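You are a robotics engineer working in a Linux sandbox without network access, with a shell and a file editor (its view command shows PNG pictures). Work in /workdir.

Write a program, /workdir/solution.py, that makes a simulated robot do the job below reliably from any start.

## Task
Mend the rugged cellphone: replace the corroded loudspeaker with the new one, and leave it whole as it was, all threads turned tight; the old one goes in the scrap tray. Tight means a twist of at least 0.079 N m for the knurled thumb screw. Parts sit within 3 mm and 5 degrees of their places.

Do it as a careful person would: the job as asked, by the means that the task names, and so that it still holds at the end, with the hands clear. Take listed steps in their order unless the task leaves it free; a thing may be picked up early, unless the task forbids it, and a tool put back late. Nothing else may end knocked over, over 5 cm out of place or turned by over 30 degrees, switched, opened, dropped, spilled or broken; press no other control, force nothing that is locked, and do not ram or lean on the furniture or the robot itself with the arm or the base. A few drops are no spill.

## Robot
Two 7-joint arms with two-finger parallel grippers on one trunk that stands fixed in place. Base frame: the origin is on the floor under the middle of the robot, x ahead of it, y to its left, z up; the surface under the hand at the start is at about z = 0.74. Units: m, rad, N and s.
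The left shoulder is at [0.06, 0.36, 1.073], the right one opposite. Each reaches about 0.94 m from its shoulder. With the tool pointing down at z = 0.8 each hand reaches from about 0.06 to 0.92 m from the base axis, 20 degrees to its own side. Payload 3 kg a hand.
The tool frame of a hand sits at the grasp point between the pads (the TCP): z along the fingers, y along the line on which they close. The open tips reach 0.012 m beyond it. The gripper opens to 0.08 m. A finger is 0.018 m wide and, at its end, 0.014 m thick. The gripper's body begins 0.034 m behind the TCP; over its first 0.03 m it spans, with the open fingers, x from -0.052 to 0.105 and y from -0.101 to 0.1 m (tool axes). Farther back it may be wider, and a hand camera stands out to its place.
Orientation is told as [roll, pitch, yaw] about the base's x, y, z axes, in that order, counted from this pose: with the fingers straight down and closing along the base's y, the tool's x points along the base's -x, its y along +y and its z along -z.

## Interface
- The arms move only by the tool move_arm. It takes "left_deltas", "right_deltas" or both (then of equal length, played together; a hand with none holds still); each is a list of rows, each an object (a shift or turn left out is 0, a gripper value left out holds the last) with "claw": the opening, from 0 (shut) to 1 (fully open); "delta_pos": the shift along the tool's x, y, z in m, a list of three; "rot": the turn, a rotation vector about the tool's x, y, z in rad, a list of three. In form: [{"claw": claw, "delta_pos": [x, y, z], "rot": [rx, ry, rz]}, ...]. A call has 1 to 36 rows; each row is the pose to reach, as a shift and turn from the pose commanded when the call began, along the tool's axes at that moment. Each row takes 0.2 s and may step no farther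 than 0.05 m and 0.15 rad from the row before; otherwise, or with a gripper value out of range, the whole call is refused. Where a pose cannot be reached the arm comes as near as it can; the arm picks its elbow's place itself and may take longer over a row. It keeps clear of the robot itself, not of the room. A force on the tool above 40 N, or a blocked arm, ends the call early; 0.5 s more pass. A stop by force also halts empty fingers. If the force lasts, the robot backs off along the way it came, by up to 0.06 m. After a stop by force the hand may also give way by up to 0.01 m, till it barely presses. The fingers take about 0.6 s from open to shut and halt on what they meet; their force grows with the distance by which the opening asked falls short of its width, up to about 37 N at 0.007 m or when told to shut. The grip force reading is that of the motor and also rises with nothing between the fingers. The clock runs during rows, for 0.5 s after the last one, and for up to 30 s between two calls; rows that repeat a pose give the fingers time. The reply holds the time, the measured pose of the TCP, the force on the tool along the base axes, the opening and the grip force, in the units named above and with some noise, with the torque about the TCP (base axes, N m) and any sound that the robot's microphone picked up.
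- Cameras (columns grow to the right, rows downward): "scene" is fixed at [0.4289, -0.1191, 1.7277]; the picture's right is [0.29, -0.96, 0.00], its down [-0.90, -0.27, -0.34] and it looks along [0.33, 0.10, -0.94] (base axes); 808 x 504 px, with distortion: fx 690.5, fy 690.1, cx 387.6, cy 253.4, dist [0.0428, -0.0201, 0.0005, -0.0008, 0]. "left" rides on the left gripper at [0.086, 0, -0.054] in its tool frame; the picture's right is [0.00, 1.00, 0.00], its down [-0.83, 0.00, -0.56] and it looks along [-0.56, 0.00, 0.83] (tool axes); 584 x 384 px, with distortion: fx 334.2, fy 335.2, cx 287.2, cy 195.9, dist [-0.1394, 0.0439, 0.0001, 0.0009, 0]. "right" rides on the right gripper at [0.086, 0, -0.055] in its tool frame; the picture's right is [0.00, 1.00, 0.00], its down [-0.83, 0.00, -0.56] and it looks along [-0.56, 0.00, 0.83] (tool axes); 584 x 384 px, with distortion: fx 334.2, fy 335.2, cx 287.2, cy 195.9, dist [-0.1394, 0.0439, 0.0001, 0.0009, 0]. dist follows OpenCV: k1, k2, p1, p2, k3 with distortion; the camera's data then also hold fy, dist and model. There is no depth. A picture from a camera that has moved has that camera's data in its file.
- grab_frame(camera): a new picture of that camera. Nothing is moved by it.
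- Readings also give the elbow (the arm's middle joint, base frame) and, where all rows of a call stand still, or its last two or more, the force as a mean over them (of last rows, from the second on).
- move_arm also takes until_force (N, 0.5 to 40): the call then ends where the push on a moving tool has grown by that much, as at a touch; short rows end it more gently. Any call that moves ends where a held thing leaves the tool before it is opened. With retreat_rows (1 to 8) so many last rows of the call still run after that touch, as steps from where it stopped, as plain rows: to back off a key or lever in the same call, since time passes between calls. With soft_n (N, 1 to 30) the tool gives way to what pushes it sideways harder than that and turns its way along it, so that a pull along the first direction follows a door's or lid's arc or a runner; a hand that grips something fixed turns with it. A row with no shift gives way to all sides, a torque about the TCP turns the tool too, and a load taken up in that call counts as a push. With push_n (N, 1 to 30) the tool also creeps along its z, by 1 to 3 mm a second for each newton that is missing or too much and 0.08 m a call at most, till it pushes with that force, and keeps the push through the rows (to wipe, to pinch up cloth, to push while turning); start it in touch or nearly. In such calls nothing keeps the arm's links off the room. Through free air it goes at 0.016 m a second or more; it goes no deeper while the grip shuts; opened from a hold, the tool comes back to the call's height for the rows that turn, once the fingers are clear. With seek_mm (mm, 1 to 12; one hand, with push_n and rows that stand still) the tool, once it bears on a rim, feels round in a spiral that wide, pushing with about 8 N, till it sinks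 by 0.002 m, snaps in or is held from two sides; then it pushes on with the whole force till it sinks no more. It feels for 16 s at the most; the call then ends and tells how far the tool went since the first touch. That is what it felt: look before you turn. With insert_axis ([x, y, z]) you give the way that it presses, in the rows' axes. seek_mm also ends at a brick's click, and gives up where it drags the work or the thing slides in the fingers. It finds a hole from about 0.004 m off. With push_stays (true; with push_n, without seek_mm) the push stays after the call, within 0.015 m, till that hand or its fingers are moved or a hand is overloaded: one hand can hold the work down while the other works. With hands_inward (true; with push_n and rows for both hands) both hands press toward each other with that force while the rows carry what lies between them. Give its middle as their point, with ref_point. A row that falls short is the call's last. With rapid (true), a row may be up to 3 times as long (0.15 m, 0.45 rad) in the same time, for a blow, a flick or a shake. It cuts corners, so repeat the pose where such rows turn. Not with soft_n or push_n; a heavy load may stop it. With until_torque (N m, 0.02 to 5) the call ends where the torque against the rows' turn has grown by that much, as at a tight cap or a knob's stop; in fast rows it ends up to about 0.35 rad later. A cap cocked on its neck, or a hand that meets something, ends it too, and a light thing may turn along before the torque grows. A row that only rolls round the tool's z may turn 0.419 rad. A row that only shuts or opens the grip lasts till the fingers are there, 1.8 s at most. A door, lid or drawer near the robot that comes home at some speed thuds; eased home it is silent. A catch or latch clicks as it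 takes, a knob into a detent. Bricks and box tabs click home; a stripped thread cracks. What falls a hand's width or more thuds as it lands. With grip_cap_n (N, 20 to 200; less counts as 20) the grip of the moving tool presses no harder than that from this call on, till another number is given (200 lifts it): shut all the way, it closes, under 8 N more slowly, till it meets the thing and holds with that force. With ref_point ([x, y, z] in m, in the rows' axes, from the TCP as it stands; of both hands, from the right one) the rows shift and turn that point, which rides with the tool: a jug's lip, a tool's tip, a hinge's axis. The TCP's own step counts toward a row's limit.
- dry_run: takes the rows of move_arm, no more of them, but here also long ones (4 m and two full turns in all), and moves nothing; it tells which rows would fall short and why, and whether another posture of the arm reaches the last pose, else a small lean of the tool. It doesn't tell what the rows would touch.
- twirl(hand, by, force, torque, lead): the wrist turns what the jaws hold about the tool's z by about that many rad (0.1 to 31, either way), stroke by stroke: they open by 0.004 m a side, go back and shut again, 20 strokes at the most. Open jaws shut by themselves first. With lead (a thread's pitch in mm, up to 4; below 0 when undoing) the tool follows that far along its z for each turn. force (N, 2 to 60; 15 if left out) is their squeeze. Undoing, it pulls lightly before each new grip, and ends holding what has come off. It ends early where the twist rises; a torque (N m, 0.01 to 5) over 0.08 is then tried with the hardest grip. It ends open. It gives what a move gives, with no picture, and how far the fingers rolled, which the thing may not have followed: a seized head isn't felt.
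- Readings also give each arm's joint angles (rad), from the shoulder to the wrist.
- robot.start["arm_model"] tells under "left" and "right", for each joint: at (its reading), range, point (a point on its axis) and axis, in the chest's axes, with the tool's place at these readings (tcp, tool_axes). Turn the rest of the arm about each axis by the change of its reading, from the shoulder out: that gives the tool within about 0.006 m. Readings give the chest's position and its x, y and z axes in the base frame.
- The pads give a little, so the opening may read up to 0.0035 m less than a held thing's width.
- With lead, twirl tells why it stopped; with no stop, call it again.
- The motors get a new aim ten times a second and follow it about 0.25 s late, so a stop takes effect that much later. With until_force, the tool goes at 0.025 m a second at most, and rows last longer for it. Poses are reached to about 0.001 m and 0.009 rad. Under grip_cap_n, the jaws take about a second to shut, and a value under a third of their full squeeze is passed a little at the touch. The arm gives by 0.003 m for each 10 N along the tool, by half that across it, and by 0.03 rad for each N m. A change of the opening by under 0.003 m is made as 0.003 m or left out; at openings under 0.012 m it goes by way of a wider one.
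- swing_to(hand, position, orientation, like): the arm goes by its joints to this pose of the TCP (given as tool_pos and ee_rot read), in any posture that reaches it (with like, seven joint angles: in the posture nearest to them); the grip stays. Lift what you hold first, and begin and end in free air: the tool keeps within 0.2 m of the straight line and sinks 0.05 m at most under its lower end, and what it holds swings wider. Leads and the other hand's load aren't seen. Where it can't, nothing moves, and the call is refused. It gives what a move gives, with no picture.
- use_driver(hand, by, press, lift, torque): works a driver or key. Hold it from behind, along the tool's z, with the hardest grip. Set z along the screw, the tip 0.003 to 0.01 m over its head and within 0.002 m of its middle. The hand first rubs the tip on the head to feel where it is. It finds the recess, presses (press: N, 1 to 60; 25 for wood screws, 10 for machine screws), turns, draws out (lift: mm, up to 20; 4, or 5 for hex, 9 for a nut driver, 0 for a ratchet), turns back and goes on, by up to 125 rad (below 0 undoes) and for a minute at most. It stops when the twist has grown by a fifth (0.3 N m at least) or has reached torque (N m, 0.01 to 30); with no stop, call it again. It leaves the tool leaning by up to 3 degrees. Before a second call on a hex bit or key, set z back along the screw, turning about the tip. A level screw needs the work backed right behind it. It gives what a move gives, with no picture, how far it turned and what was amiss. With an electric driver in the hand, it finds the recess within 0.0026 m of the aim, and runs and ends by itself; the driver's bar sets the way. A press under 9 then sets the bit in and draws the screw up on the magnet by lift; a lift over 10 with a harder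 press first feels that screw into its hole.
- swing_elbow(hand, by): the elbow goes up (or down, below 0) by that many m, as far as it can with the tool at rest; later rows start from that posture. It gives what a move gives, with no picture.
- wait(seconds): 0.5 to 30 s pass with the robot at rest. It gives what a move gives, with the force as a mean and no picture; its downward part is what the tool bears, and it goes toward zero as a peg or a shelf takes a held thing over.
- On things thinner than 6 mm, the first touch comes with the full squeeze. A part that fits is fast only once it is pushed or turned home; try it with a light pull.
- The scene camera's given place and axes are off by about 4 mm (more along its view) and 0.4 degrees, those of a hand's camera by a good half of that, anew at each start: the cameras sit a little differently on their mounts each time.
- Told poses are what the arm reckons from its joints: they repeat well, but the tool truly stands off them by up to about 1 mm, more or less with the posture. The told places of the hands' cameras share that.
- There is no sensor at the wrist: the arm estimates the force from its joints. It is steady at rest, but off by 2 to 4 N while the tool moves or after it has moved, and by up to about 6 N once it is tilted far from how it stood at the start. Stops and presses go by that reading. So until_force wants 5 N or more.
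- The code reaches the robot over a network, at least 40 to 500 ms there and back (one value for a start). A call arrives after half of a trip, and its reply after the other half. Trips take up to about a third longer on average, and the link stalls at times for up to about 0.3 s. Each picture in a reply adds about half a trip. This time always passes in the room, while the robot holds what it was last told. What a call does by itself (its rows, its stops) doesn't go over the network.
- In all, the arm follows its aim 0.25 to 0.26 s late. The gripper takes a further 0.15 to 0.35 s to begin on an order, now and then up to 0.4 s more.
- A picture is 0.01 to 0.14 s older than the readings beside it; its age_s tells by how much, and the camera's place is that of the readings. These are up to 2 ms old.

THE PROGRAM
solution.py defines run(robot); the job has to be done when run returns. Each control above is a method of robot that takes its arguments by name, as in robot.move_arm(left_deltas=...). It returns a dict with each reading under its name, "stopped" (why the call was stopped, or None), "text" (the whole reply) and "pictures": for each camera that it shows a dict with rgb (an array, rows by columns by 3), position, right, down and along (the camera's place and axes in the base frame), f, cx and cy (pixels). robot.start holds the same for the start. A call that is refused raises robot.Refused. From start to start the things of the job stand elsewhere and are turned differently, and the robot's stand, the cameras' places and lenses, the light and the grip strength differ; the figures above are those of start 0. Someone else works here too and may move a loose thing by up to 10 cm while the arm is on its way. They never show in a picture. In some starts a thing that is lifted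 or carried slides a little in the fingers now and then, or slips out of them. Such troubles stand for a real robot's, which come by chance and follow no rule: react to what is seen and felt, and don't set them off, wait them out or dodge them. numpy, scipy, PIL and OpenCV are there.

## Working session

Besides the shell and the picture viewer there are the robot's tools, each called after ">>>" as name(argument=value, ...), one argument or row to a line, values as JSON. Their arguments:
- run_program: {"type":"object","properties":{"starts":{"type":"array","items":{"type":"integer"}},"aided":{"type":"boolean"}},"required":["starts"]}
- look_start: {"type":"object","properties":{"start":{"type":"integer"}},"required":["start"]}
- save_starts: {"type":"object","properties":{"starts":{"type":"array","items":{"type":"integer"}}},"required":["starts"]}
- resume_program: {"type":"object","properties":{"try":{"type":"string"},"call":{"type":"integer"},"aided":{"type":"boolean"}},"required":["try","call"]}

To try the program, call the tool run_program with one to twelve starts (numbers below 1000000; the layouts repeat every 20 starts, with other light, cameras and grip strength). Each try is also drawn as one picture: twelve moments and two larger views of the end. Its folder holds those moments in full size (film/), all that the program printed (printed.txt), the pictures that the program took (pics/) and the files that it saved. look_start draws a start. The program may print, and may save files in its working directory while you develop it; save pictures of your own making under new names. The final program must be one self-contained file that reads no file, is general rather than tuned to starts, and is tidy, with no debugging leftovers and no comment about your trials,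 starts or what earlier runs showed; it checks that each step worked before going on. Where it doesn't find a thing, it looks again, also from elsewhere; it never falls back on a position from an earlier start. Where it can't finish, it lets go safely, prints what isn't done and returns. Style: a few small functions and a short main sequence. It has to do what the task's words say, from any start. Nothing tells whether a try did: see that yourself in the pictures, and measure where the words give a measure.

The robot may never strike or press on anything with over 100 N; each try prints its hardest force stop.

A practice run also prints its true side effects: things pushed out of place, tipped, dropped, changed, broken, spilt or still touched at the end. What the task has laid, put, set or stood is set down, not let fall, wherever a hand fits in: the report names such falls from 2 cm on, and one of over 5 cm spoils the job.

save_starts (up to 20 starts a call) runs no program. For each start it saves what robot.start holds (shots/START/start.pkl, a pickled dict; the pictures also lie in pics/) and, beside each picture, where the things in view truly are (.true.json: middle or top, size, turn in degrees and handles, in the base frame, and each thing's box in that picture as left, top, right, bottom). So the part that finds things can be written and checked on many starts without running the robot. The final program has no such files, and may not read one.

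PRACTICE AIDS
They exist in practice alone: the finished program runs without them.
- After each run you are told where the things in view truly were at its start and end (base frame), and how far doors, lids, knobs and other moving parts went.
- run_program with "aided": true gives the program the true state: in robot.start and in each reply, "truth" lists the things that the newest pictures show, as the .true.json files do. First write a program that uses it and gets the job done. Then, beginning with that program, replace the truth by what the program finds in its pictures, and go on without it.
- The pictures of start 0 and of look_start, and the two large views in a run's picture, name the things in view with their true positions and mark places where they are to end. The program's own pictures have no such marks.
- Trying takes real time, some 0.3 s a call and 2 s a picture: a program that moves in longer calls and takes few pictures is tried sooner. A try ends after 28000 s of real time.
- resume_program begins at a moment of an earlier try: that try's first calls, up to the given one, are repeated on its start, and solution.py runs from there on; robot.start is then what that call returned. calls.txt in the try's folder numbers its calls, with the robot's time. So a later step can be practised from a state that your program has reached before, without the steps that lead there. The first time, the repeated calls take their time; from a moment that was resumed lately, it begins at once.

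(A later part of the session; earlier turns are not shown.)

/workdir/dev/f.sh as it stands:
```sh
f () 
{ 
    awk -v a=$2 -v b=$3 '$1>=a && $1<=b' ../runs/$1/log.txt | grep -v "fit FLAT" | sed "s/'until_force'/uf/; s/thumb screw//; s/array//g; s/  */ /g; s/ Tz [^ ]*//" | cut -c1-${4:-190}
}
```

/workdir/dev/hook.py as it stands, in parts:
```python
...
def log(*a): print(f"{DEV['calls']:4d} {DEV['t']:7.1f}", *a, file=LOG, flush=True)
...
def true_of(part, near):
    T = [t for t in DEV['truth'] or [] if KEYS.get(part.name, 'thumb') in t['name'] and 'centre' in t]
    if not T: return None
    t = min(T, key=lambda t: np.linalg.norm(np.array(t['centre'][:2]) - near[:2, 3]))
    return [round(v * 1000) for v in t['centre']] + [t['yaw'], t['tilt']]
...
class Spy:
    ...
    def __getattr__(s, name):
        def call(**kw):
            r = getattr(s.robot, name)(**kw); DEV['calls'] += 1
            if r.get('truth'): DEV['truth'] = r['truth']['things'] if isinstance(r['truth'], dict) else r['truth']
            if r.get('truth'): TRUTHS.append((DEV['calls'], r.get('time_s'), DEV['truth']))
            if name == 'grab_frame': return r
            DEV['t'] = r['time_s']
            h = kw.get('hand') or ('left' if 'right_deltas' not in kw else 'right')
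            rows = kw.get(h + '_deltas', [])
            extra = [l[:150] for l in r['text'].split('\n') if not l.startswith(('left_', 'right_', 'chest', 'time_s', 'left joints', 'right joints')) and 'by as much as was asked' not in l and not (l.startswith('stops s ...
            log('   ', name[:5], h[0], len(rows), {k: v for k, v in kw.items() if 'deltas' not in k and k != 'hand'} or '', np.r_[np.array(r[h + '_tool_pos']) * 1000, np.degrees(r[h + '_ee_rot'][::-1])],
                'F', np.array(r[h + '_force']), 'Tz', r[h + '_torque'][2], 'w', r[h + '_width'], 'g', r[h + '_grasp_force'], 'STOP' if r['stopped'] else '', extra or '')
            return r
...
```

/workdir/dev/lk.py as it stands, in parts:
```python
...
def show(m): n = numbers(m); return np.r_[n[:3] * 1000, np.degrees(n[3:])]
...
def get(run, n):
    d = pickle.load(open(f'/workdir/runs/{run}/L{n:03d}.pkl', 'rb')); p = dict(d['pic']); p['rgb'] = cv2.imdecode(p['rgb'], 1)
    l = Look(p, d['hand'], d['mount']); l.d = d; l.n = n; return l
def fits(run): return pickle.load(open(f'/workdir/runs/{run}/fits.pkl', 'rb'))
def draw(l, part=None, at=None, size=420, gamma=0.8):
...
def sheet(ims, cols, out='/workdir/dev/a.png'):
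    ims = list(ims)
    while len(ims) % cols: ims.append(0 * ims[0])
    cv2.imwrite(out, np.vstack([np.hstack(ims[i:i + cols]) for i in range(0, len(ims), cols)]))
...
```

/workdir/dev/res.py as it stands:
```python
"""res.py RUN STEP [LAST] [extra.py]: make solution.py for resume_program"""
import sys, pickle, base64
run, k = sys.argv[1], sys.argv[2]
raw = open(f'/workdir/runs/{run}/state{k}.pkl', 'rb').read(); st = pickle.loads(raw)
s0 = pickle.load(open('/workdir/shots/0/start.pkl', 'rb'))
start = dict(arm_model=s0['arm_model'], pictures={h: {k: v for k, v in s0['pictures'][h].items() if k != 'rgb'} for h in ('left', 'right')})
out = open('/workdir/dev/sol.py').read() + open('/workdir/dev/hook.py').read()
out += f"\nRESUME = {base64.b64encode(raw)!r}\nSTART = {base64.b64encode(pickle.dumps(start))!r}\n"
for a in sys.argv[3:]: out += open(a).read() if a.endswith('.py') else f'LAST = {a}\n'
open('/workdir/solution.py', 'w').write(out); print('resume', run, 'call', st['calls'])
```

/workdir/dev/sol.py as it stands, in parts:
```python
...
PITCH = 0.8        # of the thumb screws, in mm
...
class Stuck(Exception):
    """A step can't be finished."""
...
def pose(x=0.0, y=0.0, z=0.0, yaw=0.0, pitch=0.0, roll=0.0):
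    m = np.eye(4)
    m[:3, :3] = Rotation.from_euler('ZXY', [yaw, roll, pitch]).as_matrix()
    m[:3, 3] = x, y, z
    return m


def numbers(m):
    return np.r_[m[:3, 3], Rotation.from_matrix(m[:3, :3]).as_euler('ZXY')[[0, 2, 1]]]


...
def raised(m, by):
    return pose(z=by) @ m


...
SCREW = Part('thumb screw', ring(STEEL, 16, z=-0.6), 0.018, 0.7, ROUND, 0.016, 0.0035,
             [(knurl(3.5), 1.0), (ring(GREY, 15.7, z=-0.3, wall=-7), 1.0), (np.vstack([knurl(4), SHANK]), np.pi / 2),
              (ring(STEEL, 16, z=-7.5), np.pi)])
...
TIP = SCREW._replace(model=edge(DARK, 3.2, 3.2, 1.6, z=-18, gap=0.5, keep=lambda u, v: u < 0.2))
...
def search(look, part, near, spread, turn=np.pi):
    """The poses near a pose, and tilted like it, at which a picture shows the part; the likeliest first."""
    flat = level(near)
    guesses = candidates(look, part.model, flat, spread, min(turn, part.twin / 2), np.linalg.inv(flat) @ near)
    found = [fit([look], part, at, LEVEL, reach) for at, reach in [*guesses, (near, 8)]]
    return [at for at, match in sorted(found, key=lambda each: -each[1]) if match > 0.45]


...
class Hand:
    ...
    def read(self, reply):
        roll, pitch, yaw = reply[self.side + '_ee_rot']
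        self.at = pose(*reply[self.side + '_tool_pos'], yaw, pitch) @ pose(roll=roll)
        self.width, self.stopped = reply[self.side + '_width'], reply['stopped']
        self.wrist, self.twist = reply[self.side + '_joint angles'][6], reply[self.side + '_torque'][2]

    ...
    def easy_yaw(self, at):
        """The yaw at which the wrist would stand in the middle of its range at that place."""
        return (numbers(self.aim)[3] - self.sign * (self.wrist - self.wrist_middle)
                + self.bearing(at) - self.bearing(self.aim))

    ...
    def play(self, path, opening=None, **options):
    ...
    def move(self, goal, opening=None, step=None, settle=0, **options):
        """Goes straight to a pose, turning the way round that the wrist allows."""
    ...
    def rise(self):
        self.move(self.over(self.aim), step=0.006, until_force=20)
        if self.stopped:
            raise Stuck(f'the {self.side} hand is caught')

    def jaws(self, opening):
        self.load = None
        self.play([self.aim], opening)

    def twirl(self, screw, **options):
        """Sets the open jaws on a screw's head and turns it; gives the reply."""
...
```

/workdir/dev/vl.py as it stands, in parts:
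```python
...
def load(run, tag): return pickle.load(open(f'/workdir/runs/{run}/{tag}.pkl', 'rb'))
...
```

```bash
cd /workdir/dev; . f.sh; f 035_start90 185 200 170; echo; grep -A40 "rose to the torque" ../runs/035_start83/log.txt | head -36 | grep -v twist | awk '{$1=$1};1' | sed 's/.*\] F/F/' | cut -c1-70 | paste - - - 
```

```text
 185 694.4 move_ l 15 [568.2 83.9 832.0 -89.8 -0.2 -0.1] F [2.3 0.9 0.4] w 0.0798 g 0.1 
 187 696.3 move_ l 4 [607.9 84.6 812.7 -89.9 -0.2 -0.1] F [-0.4 -0.4 -0.2] w 0.0798 g 0.0 
 188 696.3 fit LOOSE corroded loudspeaker [55, 56] [607.8 84.3 768.9 -90.3 -0.2 -0.9] 0.93 step [ 0.2 0.1 0.1 -0.9 -0.2 -0.4] true [608, 83, 764, -90.0, 0]
 189 698.2 move_ l 2 [607.8 83.7 807.8 -89.9 -0.2 -0.1] F [ 2.0 -0.3 -1.3] w 0.0418 g 0.1 
 190 702.2 move_ l 16 {uf: 8} [607.7 83.7 776.6 -89.8 -0.1 -0.1] F [ 1.4 -0.7 -0.7] w 0.0418 g 0.0 
 191 704.0 move_ l 1 [608.0 83.8 776.5 -89.8 0.1 -0.1] F [ 2.5 0.3 -1.4] w 0.027 g 36.1 
 191 704.0 grasp ok corroded loudspeaker [607.9 83.5 777.0 -89.8 -0.0 -0.0] true [608, 83, 765, -90.0, 0]
 192 705.6 move_ l 4 {uf: 20} [607.5 83.7 800.4 -89.8 0.2 -0.1] F [ 1.1 1.0 -2.0] w 0.027 g 35.7 
 193 711.0 move_ l 25 [ 555.8 -78.2 800.2 -157.5 0.3 0.0] F [0.9 0.1 0.3] w 0.027 g 36.1 ['left hand out of reach, approached as far as the arm can: row 23 (row 23: joint
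 194 711.9 move_ l 6 [ 555.8 -78.2 800.2 -158.0 0.2 0.0] F [0.7 0.6 0.5] w 0.027 g 36.3 ['left hand out of reach, approached as far as the arm can: row 1 (row 1: joint 1,
 195 711.9 put corroded loudspeaker grip [ 0.3 0.0 -8.5 -0.0 -0.1 0.0] goal [ 538.6 -130.0 751.0 -179.8 -0.0 -0.0]
 196 713.1 move_ l 7 [ 555.8 -78.2 800.2 -158.0 0.2 0.0] F [0.6 0.5 0.5] w 0.027 g 34.7 ['left hand out of reach, approached as far as the arm can: row 1 (row 1: joint 1,
 197 716.9 move_ l 22 {uf: 6} [ 555.5 -77.4 777.6 -158.0 0.3 0.0] F [ 0.2 -1.2 0.2] w 0.027 g 35.9 STOP 
 198 734.0 move_ l 3 {'push_n': 8, 'seek_mm': 3} [ 553.1 -76.0 777.4 -155.2 0.2 0.5] F [-1.0 -2.2 6.2] w 0.027 g 36.2 ['left hand out of reach, approached as far as the a
 198 734.0 put done False dz 17.9 true [553, -77, 766, -155.0, 1]
 199 735.6 move_ l 4 {uf: 20} [ 554.8 -74.7 796.0 -155.7 0.5 0.1] F [ 1.2 -0.9 -2.2] w 0.027 g 35.5 
 200 737.1 move_ l 8 [ 545.7 -81.9 811.8 -169.5 0.2 -0.2] F [ 1.6 1.0 -2.1] w 0.027 g 36.0 ['left hand out of reach, approached as far as the arm can: row 4 (row 4: joint

F [ 0.1 2.4 -0.1] Tz 0.39 w 0.0247 g 0.1	F [ 0.0 2.2 -0.1] Tz 0.38 w 0.0148 g 29.8	F [ 0.8 1.2 -0.7] Tz 0.36 w 0.0148 g 30.4
F [1.1 1.7 0.8] Tz 0.37 w 0.0247 g 0.1	F [1.2 1.5 0.8] Tz 0.38 w 0.0148 g 29.8	F [ 0.2 2.5 -0.4] Tz 0.36 w 0.0148 g 30.4
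F [ 0.1 2.1 -0.4] Tz 0.31 w 0.0239 g 0.1	F [ 0.1 1.9 -0.3] Tz 0.35 w 0.0148 g 30.2	F [-1.3 0.9 -0.2] Tz 0.19 w 0.0148 g 30.3
F [-1.2 1.2 -0.4] Tz 0.13 w 0.0239 g 0.0	F [-1.3 1.1 -0.5] Tz 0.15 w 0.0148 g 29.7	F [-1.5 1.6 1.0] Tz 0.47 w 0.0148 g 29.2
F [-1.3 1.7 0.8] Tz 0.34 w 0.0239 g 0.1	F [-1.4 1.6 0.9] Tz 0.35 w 0.0148 g 29.9	F [ 0.0 2.6 -0.7] Tz 0.25 w 0.0148 g 30.0
F [-0.2 2.1 -0.7] Tz 0.16 w 0.0239 g 0.1	F [-0.3 2.1 -0.6] Tz 0.15 w 0.0148 g 30.2	F [-0.2 3.0 0.3] Tz 0.42 w 0.0148 g 30.2
F [-0.1 2.9 0.1] Tz 0.34 w 0.0239 g 0.1	F [0.0 3.0 0.2] Tz 0.33 w 0.0148 g 30.0	F [-0.4 3.9 0.8] Tz 0.53 w 0.0148 g 29.6
F [-0.7 3.6 1.6] Tz 0.51 w 0.0239 g 0.1	F [-1.0 3.6 1.5] Tz 0.5 w 0.0148 g 30.3	F [ 0.4 3.8 -1.6] Tz 0.43 w 0.0148 g 30.0
F [ 0.5 3.6 -1.6] Tz 0.34 w 0.0247 g 0.1	F [ 0.4 3.5 -1.5] Tz 0.35 w 0.0148 g 30.0	F [ 0.9 1.2 -1.9] Tz 0.55 w 0.0148 g 30.4
```

```bash
cd /workdir/dev; python - <<'E'
from lk import *
ims=[]
for run in ['035_start82','035_start81','035_start84','035_start85','035_start86','035_start80']:
    F=[f for f in fits(run) if f['kind']=='HELD' and 'screw' in f['part']]
    seen=set()
    for f in F:
        n=f['looks'][0]
        if n in seen: continue
        seen.add(n)
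        if len(seen)>2: break
        l=get(run,n); print(run,n,show(np.linalg.inv(l.hand)@f['at'])[:3],round(f['match'],2))
        ims.append(draw(l,TIP,f['at'],size=260))
sheet(ims,6)
E
```

```text
035_start82 25 [-2.39  0.06  0.00] 0.9
035_start82 28 [-0.93 -1.90 -0.00] 0.9
035_start81 25 [-1.19 -0.14 -0.91] 1.0
035_start81 32 [-0.12 -0.16 -0.80] 1.0
035_start84 25 [-0.78 -0.05 -0.50] 1.0
035_start84 32 [ 0.96 -0.11 -1.80] 1.0
035_start85 25 [1.07 0.11 0.10] 1.0
035_start85 32 [ 1.24  0.07 -1.30] 1.0
035_start86 25 [-0.26 -0.10 -0.69] 1.0
035_start86 32 [ 0.35 -0.10 -0.20] 1.0
035_start80 25 [-1.26 -0.03  1.60] 1.0
035_start80 32 [ 1.24 -0.09 -1.40] 1.0
```

View /workdir/dev/a.png

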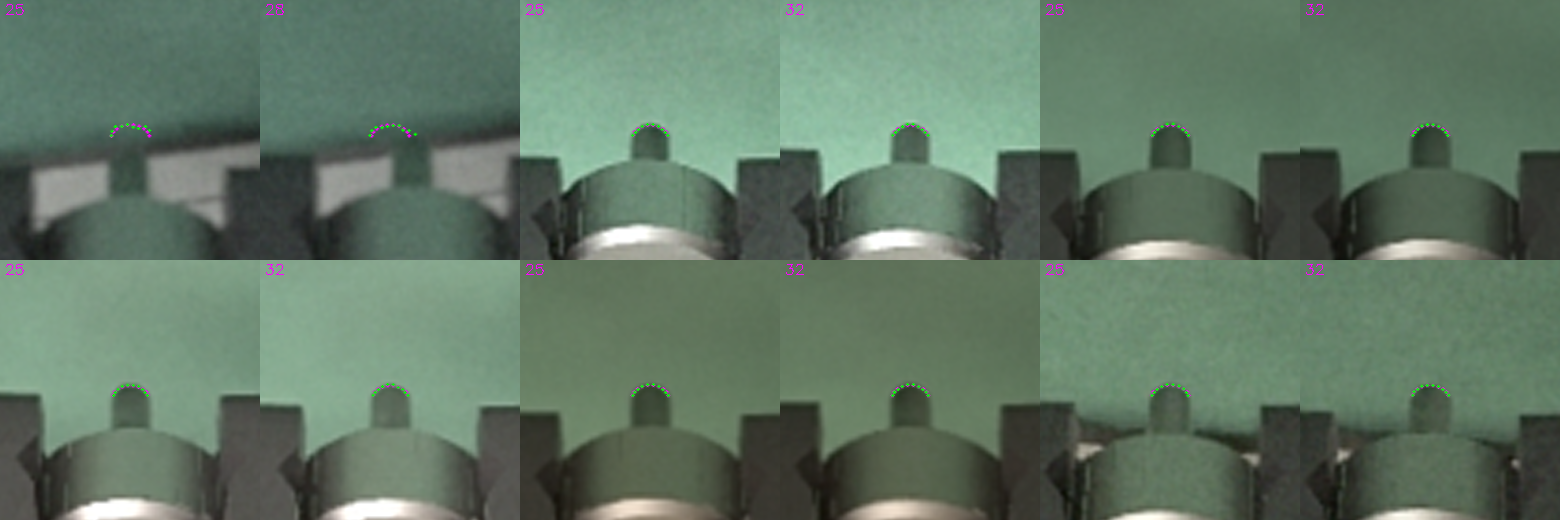

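```bash
cd /workdir/dev; . f.sh; for s in 81 84; do f 035_start$s 66 98 150 | grep -E "HELD|STOP|insert|done"; done; grep -h "out of reach" ../runs/035_start90/log.txt | head -1 | cut -c120-; grep -c "out of reach" ../runs/03[45]*/log.txt; python - <<'E'
import pickle
s=pickle.load(open('/workdir/shots/0/start.pkl','rb'))
print(s['arm_model']['left']['range'], s['arm_model']['left']['point'][:2], s['arm_model']['left']['axis'][:2]); print(s['arm_model']['right']['range'])
E
```

```text
 69 297.6 insert grip [-0.8 0.0 -0.9 -0.0 -0.4 0.0] goal [738.1 334.9 762.5 0.2 -0.0 -0.0]
 69 297.6 fit HELD [25] [736.6 309.2 810.9 0.5 -0.4 -0.2] 1.0 step [-0.4 -0.1 0.0 -0.0 -0.0 -0.0] true [738, 309, 801, 82.0, 1]
 72 305.6 move_ l 15 {uf: 6} [738.8 335.4 771.6 0.2 0.2 0.1] F [-0.6 0.9 0.2] w 0.0152 g 19.8 STOP 
 73 306.4 fit HELD [25] [736.3 309.3 811.2 0.5 -0.4 -0.2] 1.0 step [-0.3 0.0 0.0 0.0 -0.0 -0.0] true [739, 335, 765, 82.0, 0]
 76 309.9 move_ l 15 {uf: 6} [739.0 335.1 771.7 0.2 0.2 0.1] F [-1.2 0.5 -0.7] w 0.0152 g 19.7 STOP 
 77 310.8 fit HELD [25] [736.4 309.3 811.1 0.5 -0.4 -0.2] 1.0 step [ 0.1 0.0 -0.0 0.0 -0.0 -0.0] true [739, 335, 764, 82.0, 0]
 80 314.2 move_ l 15 {uf: 6} [739.9 335.5 772.1 0.2 0.2 0.1] F [-1.2 0.6 -0.9] w 0.0152 g 19.8 STOP 
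 81 315.0 fit HELD [25] [736.8 309.2 810.7 0.5 -0.4 -0.2] 1.0 step [ 0.4 -0.0 -0.0 -0.0 -0.0 0.0] true [740, 336, 765, 81.0, 0]
 84 318.7 move_ l 15 {uf: 6} [738.1 335.8 771.8 0.2 0.2 0.1] F [-1.0 0.9 -0.5] w 0.0152 g 19.5 STOP 
 85 319.5 fit HELD [25] [736.5 309.2 811.0 0.5 -0.4 -0.2] 1.0 step [-0.3 -0.0 0.0 -0.0 -0.0 0.0] true [738, 336, 765, 81.0, 0]
 88 323.3 move_ l 15 {uf: 6} [739.3 334.1 770.7 0.2 0.2 0.1] F [-0.3 0.6 -0.5] w 0.0152 g 19.6 STOP 
 89 324.1 fit HELD [25] [735.3 309.3 812.1 0.5 -0.4 -0.2] 1.0 step [-1.2 0.0 0.0 0.0 0.0 0.0] true [739, 334, 764, 81.0, 0]
 92 327.6 move_ l 15 {uf: 6} [741.0 336.2 772.9 0.2 0.2 0.1] F [-1.3 0.8 -0.2] w 0.0152 g 19.1 STOP 
 93 328.4 fit HELD [25] [737.7 309.2 809.9 0.5 -0.4 -0.2] 1.0 step [ 2.4 -0.0 -0.0 -0.0 -0.0 0.0] true [741, 336, 766, 81.0, 0]
 96 333.6 move_ l 15 {uf: 6} [737.0 335.1 764.2 0.2 0.2 0.1] F [-0.9 1.3 -0.1] w 0.0152 g 19.4 STOP 
 96 333.6 put done True dz 0.8 taps 7 true [737, 335, 753, 81.0, 1]
 69 316.6 insert grip [-0.6 0.0 -0.5 -0.0 -0.0 0.0] goal [688.2 334.8 762.5 -0.1 -0.0 0.0]
 69 316.6 fit HELD [25] [687.3 309.7 811.7 0.1 -0.2 0.2] 1.0 step [-0.1 -0.0 0.0 -0.0 -0.0 0.0] true [688, 310, 802, -82.0, 0]
 72 326.7 move_ l 15 {uf: 6} [688.7 335.1 770.3 -0.4 -0.1 0.2] F [0.3 0.1 0.1] w 0.0147 g 43.3 STOP 
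 73 327.9 fit HELD [25] [686.0 309.7 812.9 0.1 -0.2 0.2] 1.0 step [-1.4 0.0 0.0 0.0 0.0 0.0] true [688, 335, 765, -82.0, 0]
 76 332.7 move_ l 15 {uf: 6} [689.9 335.0 770.3 -0.4 -0.1 0.2] F [ 0.8 -0.3 -0.1] w 0.0147 g 42.4 STOP 
 77 333.8 fit HELD [25] [686.0 309.7 812.9 0.1 -0.2 0.2] 1.0 step [ 0.0 0.0 -0.0 0.0 -0.0 -0.0] true [689, 335, 765, -82.0, 0]
 80 338.2 move_ l 15 {uf: 6} [691.4 335.0 771.8 -0.4 -0.1 0.2] F [-0.5 -0.2 0.5] w 0.0147 g 42.7 STOP 
 81 339.4 fit HELD [25] [687.7 309.7 811.4 0.1 -0.2 0.2] 1.0 step [ 1.7 -0.0 -0.0 -0.0 -0.0 -0.0] true [691, 335, 766, -82.0, 0]
 84 344.5 move_ l 15 {uf: 6} [688.3 335.3 770.4 -0.4 -0.1 0.2] F [-0.6 -0.2 0.2] w 0.0147 g 42.8 STOP 
 85 345.6 fit HELD [25] [686.1 309.7 812.8 0.1 -0.2 0.2] 1.0 step [-1.6 0.0 0.0 0.0 0.0 -0.0] true [687, 336, 766, -82.0, 0]
 88 350.6 move_ l 15 {uf: 6} [690.2 334.2 770.4 -0.4 -0.1 0.2] F [-0.7 -0.3 1.1] w 0.0147 g 42.3 STOP 
 89 351.8 fit HELD [25] [686.1 309.7 812.8 0.1 -0.2 0.2] 1.0 step [ 0.0 0.0 -0.0 0.0 -0.0 0.0] true [690, 334, 765, -82.0, 0]
 92 356.2 move_ l 15 {uf: 6} [690.5 335.8 771.5 -0.4 -0.1 0.2] F [0.0 0.5 0.7] w 0.0147 g 42.8 STOP 
 93 357.4 fit HELD [25] [687.3 309.7 811.7 0.1 -0.2 0.2] 1.0 step [ 1.3 -0.0 -0.0 -0.0 -0.0 -0.0] true [690, 336, 766, -82.0, 0]
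 96 363.9 move_ l 15 {uf: 6} [687.4 334.8 763.7 -0.4 -0.1 0.2] F [0.0 0.2 0.3] w 0.0147 g 43.3 STOP 
 96 363.9 put done True dz 0.7 taps 7 true [687, 335, 754, -82.0, 1]
left hand out of reach, approached as far as the arm can: row 20 (row 20: joint 1 at its end (1 is at the shoulder); short by 0.009 m and 0.07 rad)']
../runs/034_start79/log.txt:0
../runs/035_start80/log.txt:0
../runs/035_start81/log.txt:0
../runs/035_start82/log.txt:0
../runs/035_start83/log.txt:0
../runs/035_start84/log.txt:0
../runs/035_start85/log.txt:0
../runs/035_start86/log.txt:0
../runs/035_start87/log.txt:0
../runs/035_start88/log.txt:0
../runs/035_start89/log.txt:0
../runs/035_start90/log.txt:20
../runs/035_start91/log.txt:0
[[-2.86234, 2.86234], [-1.72788, 1.72788], [-2.86234, 2.86234], [0.10472, 3.03687], [-2.86234, 2.86234], [-0.57596, 3.12414], [-3.64774, 2.07694]] [[0.06, 0.36, 0.0], [0.06, 0.36, 0.0]] [[0.0, 0.0, -1.0], [0.1772, 0.9842, 0.0]]
[[-2.86234, 2.86234], [-1.72788, 1.72788], [-2.86234, 2.86234], [0.10472, 3.03687], [-2.86234, 2.86234], [-0.57596, 3.12414], [-3.64774, 2.07694]]
```

```bash
cd /workdir/dev; . f.sh; ls ../runs/035_start90 | grep -v "^L[0-9]"; sed -n 190,196p ../runs/035_start90/calls.txt | cut -c1-300; f 035_start81 62 68 200; f 035_start90 106 184 100 | grep -E "move_" | awk '{print $1,$6,$7,$8,$9,$10,$11}' | tr '\n' ';' | cut -c1-3000
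```

```text
calls.txt
film
film.png
fits.pkl
log.txt
pics
printed.txt
solution.py
state0.pkl
state1.pkl
state10.pkl
state11.pkl
state12.pkl
state2.pkl
state3.pkl
state4.pkl
state5.pkl
state6.pkl
state7.pkl
state8.pkl
state9.pkl
truths.pkl
190 702.2 s move_arm
191 704.0 s move_arm
192 705.6 s move_arm
193 711.0 s move_arm
194 711.9 s move_arm
195 712.1 s grab_frame
196 713.1 s move_arm
 62 230.4 move_ l 1 [658.0 164.8 797.0 110.1 0.9 0.2] F [ 0.1 0.6 -0.5] w 0.0248 g 0.0 
 63 231.4 move_ l 2 [657.6 164.9 794.8 110.1 0.1 -0.2] F [-0.3 1.3 -0.1] w 0.0248 g 0.1 
 64 289.1 twirl l 0 {'by': -31, 'force': 20, 'lead': -0.8} [657.6 165.7 801.5 110.4 0.4 0.3] F [-0.8 0.5 -1.3] w 0.0152 g 19.3 STOP ['fingers rolled: -12.566', 'strokes: 5', 'stopped: it has come off 
 65 289.9 move_ l 1 [657.6 165.7 801.4 110.4 0.4 0.3] F [-0.9 0.4 -1.3] w 0.0152 g 19.4 
 66 290.9 move_ l 2 {uf: 20} [657.6 165.9 811.6 110.4 0.4 0.3] F [-0.6 1.2 -2.3] w 0.0152 g 19.2 
 67 296.6 move_ l 25 [737.8 309.4 811.8 0.5 0.0 -0.2] F [-1.3 -0.3 -0.5] w 0.0152 g 19.0 
 68 297.6 move_ l 2 [737.8 309.4 811.8 0.5 0.0 -0.2] F [-1.2 -0.3 -0.7] w 0.0152 g 19.4 
106 {uf: 6} [687.4 285.5 765.6 0.0;107 [687.4 285.6 765.6 0.0 0.3 -0.2];108 {uf: 20} [687.2 285.8 807.2 0.0;109 [689.0 326.0 826.9 0.0 -0.2 -0.3];111 [687.6 286.9 807.9 7.8 0.1 0.1];113 [ 464.9 110.2 1070.1 0.2 0.1;115 [569.1 109.8 845.7 -90.0 0.0 0.0];117 [608.6 111.0 826.0 -90.0 0.0 0.0];119 [608.5 110.9 807.9 -90.0 0.0 0.0];120 {uf: 8} [608.9 110.7 779.5 -90.0;121 [608.9 110.7 779.4 -90.0 0.0 0.0];122 {uf: 20} [608.5 110.7 814.2 -90.0;123 [609.0 111.3 813.7 0.2 -0.3 0.1];124 [485.7 110.5 813.4 0.3 0.1 0.0];125 [485.5 110.5 813.4 0.3 0.1 0.0];127 [485.3 110.3 810.8 -0.2 -0.4 -0.1];128 {uf: 6} [485.3 110.1 760.8 -0.2;129 {uf: 6} [485.2 110.0 758.5 -0.2;130 [485.2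 110.0 758.5 -0.2 -0.3 -0.1];131 {uf: 20} [484.8 110.4 808.1 -0.3;132 [484.2 70.9 827.7 -0.3 -0.3 -0.1];134 [484.3 109.7 807.5 0.2 0.2 0.0];136 [ 464.1 111.0 1070.2 0.2 -0.1;138 [568.8 109.8 842.8 -90.1 0.0 -0.1];140 [608.4 111.7 822.7 -90.0 0.0 -0.1];142 [608.2 112.2 807.9 -89.5 0.0 -0.1];143 {uf: 8} [608.0 112.0 785.2 -89.5;144 [608.1 111.9 785.2 -89.9 -0.1 0.3];145 {uf: 20} [608.1 111.8 801.6 -89.9;146 [607.9 111.8 801.7 23.5 -0.4 0.0];147 [608.2 111.9 802.3 41.8 -0.4 -0.1];148 [505.1 19.1 801.1 42.3 -0.3 -0.1];149 [505.1 18.9 801.0 41.4 -0.3 -0.1];151 [503.9 18.0 798.8 41.4 0.4 0.0];152 {uf: 6} [504.4 18.3 754.8 41.4;153 [504.4 18.3 754.8 41.4 0.4 0.1];154 {uf: 20} [504.2 18.7 807.4 41.4;155 [477.7 48.5 827.2 41.4 0.0 0.2];157 [504.2 18.1 807.7 41.4 0.1 -0.3];159 [ 464.6 110.5 1069.8 0.0 -0.3;161 [567.8 110.8 835.1 -89.4 0.0 -0.1];163 [607.2 111.1 816.0 -89.9 0.0 -0.1];165 [607.8 110.8 807.8 -89.9 0.0 0.0];166 {uf: 8} [608.0 110.1 780.6 -89.9;167 [608.1 110.2 780.7 -89.9 0.0 -0.1];168 {uf: 20} [607.9 110.6 795.2 -89.9;169 [607.7 110.5 795.5 -43.1 0.0 0.0];170 [501.2 210.0 795.4 -43.0 -0.1 0.0];171 [501.2 210.0 795.5 -43.0 0.0 0.0];173 [501.1 210.0 792.8 -43.0 0.0 0.0];174 {uf: 6} [500.8 210.2 752.3 -43.0;175 [500.8 210.2 752.3 -43.0 0.0 -0.1];176 {uf: 20} [500.5 210.3 807.6 -43.0;177 [473.5 181.4 827.7 -43.0 0.0 0.0];179 [499.6 210.8 807.2 -42.6 0.0 0.0];181 [ 541.8 -83.2 826.1 -176.0 0.1;183 [ 542.1 -83.8 826.9 -176.1 0.2;
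```

```bash
cd /workdir/dev; python - <<'E'
s=open('hook.py').read()
s=s.replace("""'F', np.array(r[h + '_force']),""","""'J', np.round(np.degrees(r[h + '_joint angles'])).astype(int)[[0, 1, 2, 4, 6]], 'F', np.array(r[h + '_force']),""")
open('hook.py','w').write(s)
E
python res.py 035_start90 2 5
```

```text
resume 035_start90 call 78
```

>>> resume_program(
  try="035_start90",
  call=78,
  aided=true,
)

```text
start 90: the program ran to its end; ended at 688 s after 104 calls; force stops 0; side effects: none; picture: runs/036_start90/film.png
truly, at the start (base frame, m): new loudspeaker middle [0.752, -0.025, 0.755], turned -57.0 degrees; yellow rear shell middle [0.608, 0.11, 0.771], turned -90.0 degrees; knurled thumb screw middle [0.608, 0.165, 0.782], turned -90.0 degrees; knurled thumb screw middle [0.608, 0.055, 0.782], turned -90.0 degrees; scrap tray top [0.538, -0.13, 0.744], turned -90.0 degrees; scrap tray middle [0.538, -0.13, 0.751], turned -90.0 degrees; rugged cellphone middle [0.608, 0.11, 0.766], turned -90.0 degrees; screw stand middle [0.688, 0.31, 0.746], turned -90.0 degrees; spare part rest middle [0.752, -0.025, 0.746], turned -57.0 degrees
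truly, at the end (base frame, m): new loudspeaker middle [0.752, -0.025, 0.755], turned -57.0 degrees; grey inner frame middle [0.501, 0.21, 0.743], turned -43.0 degrees; blue battery middle [0.508, 0.018, 0.744], turned 42.0 degrees; yellow rear shell middle [0.484, 0.11, 0.75], turned 0.0 degrees; knurled thumb screw middle [0.688, 0.334, 0.753], turned 83.0 degrees; knurled thumb screw middle [0.688, 0.286, 0.753], turned -97.0 degrees; corroded loudspeaker middle [0.608, 0.083, 0.764], turned -90.0 degrees; scrap tray top [0.538, -0.13, 0.744], turned -90.0 degrees; screw stand middle [0.688, 0.31, 0.746], turned -90.0 degrees; scrap tray middle [0.538, -0.13, 0.751], turned -90.0 degrees; module board middle [0.603, -0.675, 0.746], turned -90.0 degrees; rugged cellphone middle [0.608, 0.11, 0.766], turned -90.0 degrees
calls 182 looks 25 t 688.1
```

```bash
cd /workdir/dev; grep -E " J \[" ../runs/036_start90/log.txt | sed -E 's/^ *([0-9]+) .*(\[[^]]*\]) J (\[[^]]*\]).*/\1 \2 \3/; s/ +/ /g' | awk '$1>104' | awk '{k=$0; sub(/.*\] \[/,"",k); if (NR%2==1) print}' | cut -c1-90
```

```text
105 [688.2 286.6 772.9 0.4 0.1 -0.3] [15 41 -9 11 0]
107 [688.7 286.4 765.3 0.4 0.1 -0.3] [15 42 -8 11 0]
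109 [688.3 326.5 827.1 0.2 0.0 -0.2] [ 13 34 -10 10 -3]
113 [ 464.6 110.2 1070.1 0.0 0.1 0.2] [ 34 -12 -2 -1 32]
117 [608.7 111.0 826.2 -89.8 0.1 0.2] [ 26 30 -2 1 -66]
120 [608.7 111.2 779.3 -89.8 0.0 0.0] [ 26 36 -1 1 -66]
122 [608.4 111.2 813.4 -89.7 0.0 0.0] [ 25 32 -1 1 -66]
124 [485.1 110.5 813.5 0.0 -0.2 0.1] [ 52 21 -20 17 18]
127 [484.9 110.9 810.1 0.0 -0.1 0.1] [ 52 21 -19 17 18]
129 [484.8 110.3 758.6 0.0 0.0 -0.3] [ 47 29 -13 23 14]
131 [485.0 110.9 807.4 0.0 0.0 -0.3] [ 51 21 -18 18 17]
134 [484.5 109.9 807.4 0.0 -0.1 0.2] [ 51 21 -18 17 19]
138 [568.9 110.0 843.2 -89.8 -0.2 -0.1] [ 45 25 -19 15 -74]
142 [607.9 112.0 807.8 -89.8 0.3 0.1] [ 41 34 -17 16 -76]
144 [608.2 112.0 784.1 -89.7 -0.1 0.0] [ 41 37 -16 19 -78]
146 [607.9 112.2 801.4 21.1 0.3 0.0] [ 60 41 -36 38 21]
148 [509.1 18.5 801.3 43.2 0.1 -0.1] [ 79 38 -40 43 52]
151 [509.1 18.5 798.8 42.7 0.1 -0.1] [ 79 38 -40 43 51]
153 [508.4 18.9 753.5 42.7 0.1 -0.1] [ 74 43 -34 47 49]
155 [481.0 48.3 827.1 42.7 0.1 -0.1] [ 83 29 -43 38 53]
159 [ 464.9 110.1 1069.9 -0.2 0.0 0.4] [ 91 -22 -55 -20 47]
163 [607.5 111.4 815.8 -89.8 0.0 -0.1] [ 153 -51 -125 -56 -31]
166 [608.0 110.7 780.5 -89.9 0.0 0.0] [ 153 -57 -126 -63 -28]
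168 [607.9 110.7 795.6 -89.9 0.0 0.0] [ 152 -56 -124 -62 -29]
170 [500.7 210.3 795.5 -42.9 -0.1 0.0] [ 133 -40 -122 -64 19]
173 [500.9 211.1 792.4 -42.9 -0.1 0.0] [ 134 -40 -123 -65 20]
175 [501.2 211.2 752.5 -42.9 0.0 -0.1] [ 139 -45 -130 -71 23]
177 [473.9 181.5 827.3 -42.9 -0.1 -0.1] [ 131 -35 -115 -58 21]
181 [500.9 211.6 807.7 -42.9 0.0 -0.1] [ 132 -38 -120 -61 18]
```

```bash
cd /workdir/dev; cat > tw.py <<'E'
import re, glob, sys, numpy as np
rows=[]
for d in sorted(sum([glob.glob(f'/workdir/runs/{p}*') for p in sys.argv[1:]], [])):
    seq=[]; g=0
    def flush():
        global seq
        if seq:
            t=np.array([s[0] for s in seq]); a=np.array([s[1] for s in seq]); a=-((-a-45)%180+45); da=-np.diff(a)
            k=np.r_[False, da<2.5]; first=np.argmax(np.convolve(da<2.5,[1,1],'valid')==2)+1
            print(d[-11:], f'g{g:.0f} start {a[0]:.0f} knee@{first} {a[first]:.0f} end {a[-1]:.0f} n{len(t)} plateau {t[first:].mean():.3f}±{t[first:].std()/np.sqrt(len(t)-first):.3f}')
            rows.extend((ai-a[first], ti, i>=first) for i,(ai,ti) in enumerate(zip(a,t)))
        seq=[]
    for l in open(d+'/log.txt'):
        m=re.search(r' twist (\S+) \[\d+, -?\d+, \d+, (\S+),',l)
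        if m: seq.append((float(m.group(1)),float(m.group(2))))
        m=re.search(r' g ([\d.]+)',l)
        if m and seq and float(m.group(1))>10: g=float(m.group(1))
        if '=== step' in l or 'end;' in l: flush()
R=np.array(rows)
for lo in range(-25,35,5):
    k=(R[:,0]>=lo)&(R[:,0]<lo+5)
    if k.sum(): print(lo, k.sum(), R[k,1].mean().round(3), (R[k,1].std()/np.sqrt(k.sum())).round(3))
E
python tw.py 034 035
```

```text
034_start79 g41 start -91 knee@6 -114 end -123 n16 plateau 0.087±0.010
034_start79 g41 start -108 knee@1 -109 end -138 n16 plateau 0.097±0.012
035_start80 g35 start -111 knee@8 -139 end -146 n16 plateau 0.092±0.009
035_start80 g35 start -100 knee@2 -106 end -131 n16 plateau 0.086±0.007
035_start81 g30 start -108 knee@8 -136 end -144 n16 plateau 0.101±0.012
035_start81 g30 start -105 knee@4 -122 end -137 n16 plateau 0.083±0.003
035_start82 g41 start -90 knee@2 -94 end -124 n16 plateau 0.082±0.005
035_start82 g41 start -99 knee@3 -111 end -129 n16 plateau 0.082±0.007
035_start83 g30 start -88 knee@8 -114 end -130 n24 plateau 0.062±0.012
035_start83 g30 start -110 knee@4 -127 end -141 n16 plateau 0.088±0.005
035_start84 g43 start -88 knee@10 -132 end -139 n16 plateau 0.117±0.003
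035_start84 g43 start -110 knee@5 -130 end -150 n16 plateau 0.084±0.005
035_start85 g36 start -91 knee@9 -125 end -134 n16 plateau 0.104±0.018
035_start85 g36 start -112 knee@6 -136 end -147 n16 plateau 0.093±0.003
035_start86 g34 start -90 knee@6 -112 end -121 n16 plateau 0.101±0.008
035_start86 g34 start -109 knee@2 -115 end -133 n16 plateau 0.089±0.010
035_start87 g31 start -91 knee@6 -115 end -124 n16 plateau 0.083±0.014
035_start87 g32 start -108 knee@7 -129 end -138 n16 plateau 0.093±0.009
035_start88 g38 start -92 knee@6 -114 end -125 n18 plateau 0.077±0.011
035_start88 g39 start -92 knee@3 -104 end -125 n20 plateau 0.073±0.010
035_start89 g42 start -96 knee@6 -118 end -126 n16 plateau 0.086±0.013
035_start89 g42 start -113 knee@2 -116 end -140 n16 plateau 0.089±0.010
035_start90 g36 start -112 knee@8 -140 end -146 n16 plateau 0.115±0.015
035_start90 g36 start -110 knee@4 -126 end -140 n16 plateau 0.073±0.010
035_start91 g44 start -111 knee@3 -123 end -157 n16 plateau 0.108±0.006
035_start91 g44 start -91 knee@10 -127 end -134 n16 plateau 0.088±0.010
-25 19 0.095 0.007
-20 29 0.083 0.007
-15 38 0.081 0.005
-10 75 0.084 0.004
-5 88 0.094 0.003
0 63 0.081 0.004
5 27 0.091 0.008
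10 26 0.077 0.005
15 20 0.094 0.01
20 20 0.064 0.01
25 7 0.057 0.015
30 4 0.085 0.022
```

```bash
cd /workdir/dev; ls ../runs | sed 's/_start.*//' | uniq | tr '\n' ' '; grep -l "until_torque" ../runs/*/solution.py | tr '\n' ' '; for r in $(grep -l "until_torque" ../runs/*/solution.py | head -4); do d=$(dirname $r); echo; echo == $d; grep -n "until_torque" $r | head -3 | cut -c1-200; done
```

```text
002 003 004 005 006 007 008 009 010 011 012 013 014 015 016 017 018 019 020 021 022 023 024 025 026 027 028 029 030 031 032 033 034 035 036 
```

```bash
cd /workdir/dev; cat > x5.py <<'E'
def tighten(hand, at):
    def tz():
        r = hand.robot.wait(seconds=1.0); return r[hand.side + '_torque'][2]
    for _ in range(8):
        if hand.twirl(raised(at, 0.003), by=31, force=15, lead=PITCH, torque=0.1)['stopped']: break
    def trial(name, turns, **o):
        hand.move(pose(*at[:2, 3], at[2, 3] + SCREW.rise, hand.easy_yaw(at) + 1), settle=1)
        hand.jaws(0.0); a = tz(); y0 = true_of(SCREW, at)[3]; h0 = numbers(hand.at)[3]
        hand.play([hand.aim @ pose(yaw=-t) for t in turns], **o); b = hand.twist; st = hand.stopped; h1 = numbers(hand.at)[3]
        c = tz(); c2 = tz(); hand.jaws(0.024); d = tz()
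        log('TRIAL', name, f'hand {np.degrees(h1 - h0):.1f} screw {y0} -> {true_of(SCREW, at)[3]} T before {a} end {b} wait {c} {c2} open {d} => {b - d:.2f} {c2 - d:.2f}', st)
    for k in range(3): trial('slow.3', np.arange(1, 11) * 0.03)
    for k in range(3): trial('slow.6', np.arange(1, 21) * 0.03)
    for k in range(3): trial('fast.8', [0.4, 0.8])
    for t in (0.1, 0.15, 0.2, 0.3, 0.4): trial(f'until{t}', np.arange(1, 21) * 0.03, until_torque=t)
    for k in range(2): trial('back.1', -np.arange(1, 4) * 0.03)
    hand.rise(); raise Stuck('x')
E
python res.py 035_start83 11 11 x5.py
```

```text
resume 035_start83 call 304
```

>>> resume_program(
  try="035_start83",
  call=304,
  aided=true,
)

```text
start 83: the program ran to its end; ended at 1375 s after 170 calls; force stops 0; side effects: none; picture: runs/037_start83/film.png
truly, at the start (base frame, m): new loudspeaker middle [0.648, -0.125, 0.755], turned -96.0 degrees; yellow rear shell middle [0.608, 0.16, 0.771], turned -90.0 degrees; knurled thumb screw middle [0.608, 0.215, 0.782], turned -90.0 degrees; knurled thumb screw middle [0.608, 0.105, 0.782], turned -90.0 degrees; scrap tray top [0.549, -0.005, 0.744], turned 158.0 degrees; spare part rest middle [0.648, -0.125, 0.746], turned -96.0 degrees; scrap tray middle [0.549, -0.005, 0.751], turned 158.0 degrees; rugged cellphone middle [0.608, 0.16, 0.766], turned -90.0 degrees; screw stand middle [0.688, 0.36, 0.746], turned -90.0 degrees
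truly, at the end (base frame, m): yellow rear shell middle [0.608, 0.16, 0.771], turned -90.0 degrees; knurled thumb screw middle [0.608, 0.215, 0.782], turned -147.0 degrees; knurled thumb screw middle [0.688, 0.336, 0.753], turned -101.0 degrees; corroded loudspeaker middle [0.549, -0.005, 0.747], turned -112.0 degrees; scrap tray top [0.549, -0.005, 0.744], turned 158.0 degrees; screw stand middle [0.688, 0.36, 0.746], turned -90.0 degrees; module board middle [0.603, -0.625, 0.746], turned -90.0 degrees; rugged cellphone middle [0.608, 0.16, 0.766], turned -90.0 degrees; spare part rest middle [0.648, -0.125, 0.746], turned -96.0 degrees
Stopped, as x. Not done: turn the upper thumb screw tight
calls 474 looks 9 t 1374.8
```

```bash
cd /workdir/dev; grep TRIAL ../runs/037_start83/log.txt | cut -c19-200
```

```text
 slow.3 hand -17.4 screw -91.0 -> -104.0 T before 0.22 end 0.41 wait 0.37 0.36 open 0.35 => 0.06 0.01 None
 slow.3 hand -16.8 screw -104.0 -> -114.0 T before 0.27 end 0.37 wait 0.35 0.33 open 0.28 => 0.09 0.05 None
 slow.3 hand -16.7 screw -114.0 -> -121.0 T before 0.57 end 0.52 wait 0.48 0.48 open 0.36 => 0.16 0.12 None
 slow.6 hand -34.3 screw -121.0 -> -128.0 T before 0.35 end 0.48 wait 0.41 0.39 open 0.35 => 0.13 0.04 None
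 slow.6 hand -34.1 screw -127.0 -> -133.0 T before 0.37 end 0.47 wait 0.43 0.41 open 0.38 => 0.09 0.03 None
 slow.6 hand -34.4 screw -133.0 -> -139.0 T before 0.28 end 0.38 wait 0.36 0.34 open 0.28 => 0.10 0.06 None
 fast.8 hand -45.8 screw -139.0 -> -140.0 T before 0.27 end 0.35 wait 0.29 0.29 open 0.31 => 0.04 -0.02 None
 fast.8 hand -45.8 screw -140.0 -> -141.0 T before 0.38 end 0.35 wait 0.33 0.34 open 0.35 => 0.00 -0.01 None
 fast.8 hand -45.7 screw -141.0 -> -141.0 T before 0.38 end 0.28 wait 0.22 0.23 open 0.14 => 0.14 0.09 None
 until0.1 hand -1.0 screw -141.0 -> -141.0 T before 0.18 end 0.19 wait 0.2 0.22 open 0.24 => -0.05 -0.02 stopped in row 3 (left hand): the torque grew by the amount asked; the comman
 until0.15 hand -2.4 screw -141.0 -> -141.0 T before 0.32 end 0.3 wait 0.33 0.32 open 0.34 => -0.04 -0.02 stopped in row 3 (left hand): the torque grew by the amount asked; the comma
 until0.2 hand -2.1 screw -141.0 -> -140.0 T before 0.2 end 0.34 wait 0.34 0.35 open 0.37 => -0.03 -0.02 stopped in row 3 (left hand): the torque grew by the amount asked; the comman
 until0.3 hand -22.6 screw -140.0 -> -144.0 T before 0.31 end 0.25 wait 0.25 0.28 open 0.3 => -0.05 -0.02 stopped in row 15 (left hand): the torque grew by the amount asked; the comm
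 until0.4 hand -34.5 screw -144.0 -> -151.0 T before 0.23 end 0.27 wait 0.23 0.24 open 0.2 => 0.07 0.04 None
 back.1 hand 5.0 screw -151.0 -> -149.0 T before 0.24 end 0.26 wait 0.29 0.31 open 0.32 => -0.06 -0.01 None
 back.1 hand 5.3 screw -149.0 -> -147.0 T before 0.3 end 0.4 wait 0.42 0.43 open 0.43 => -0.03 0.00 None
```

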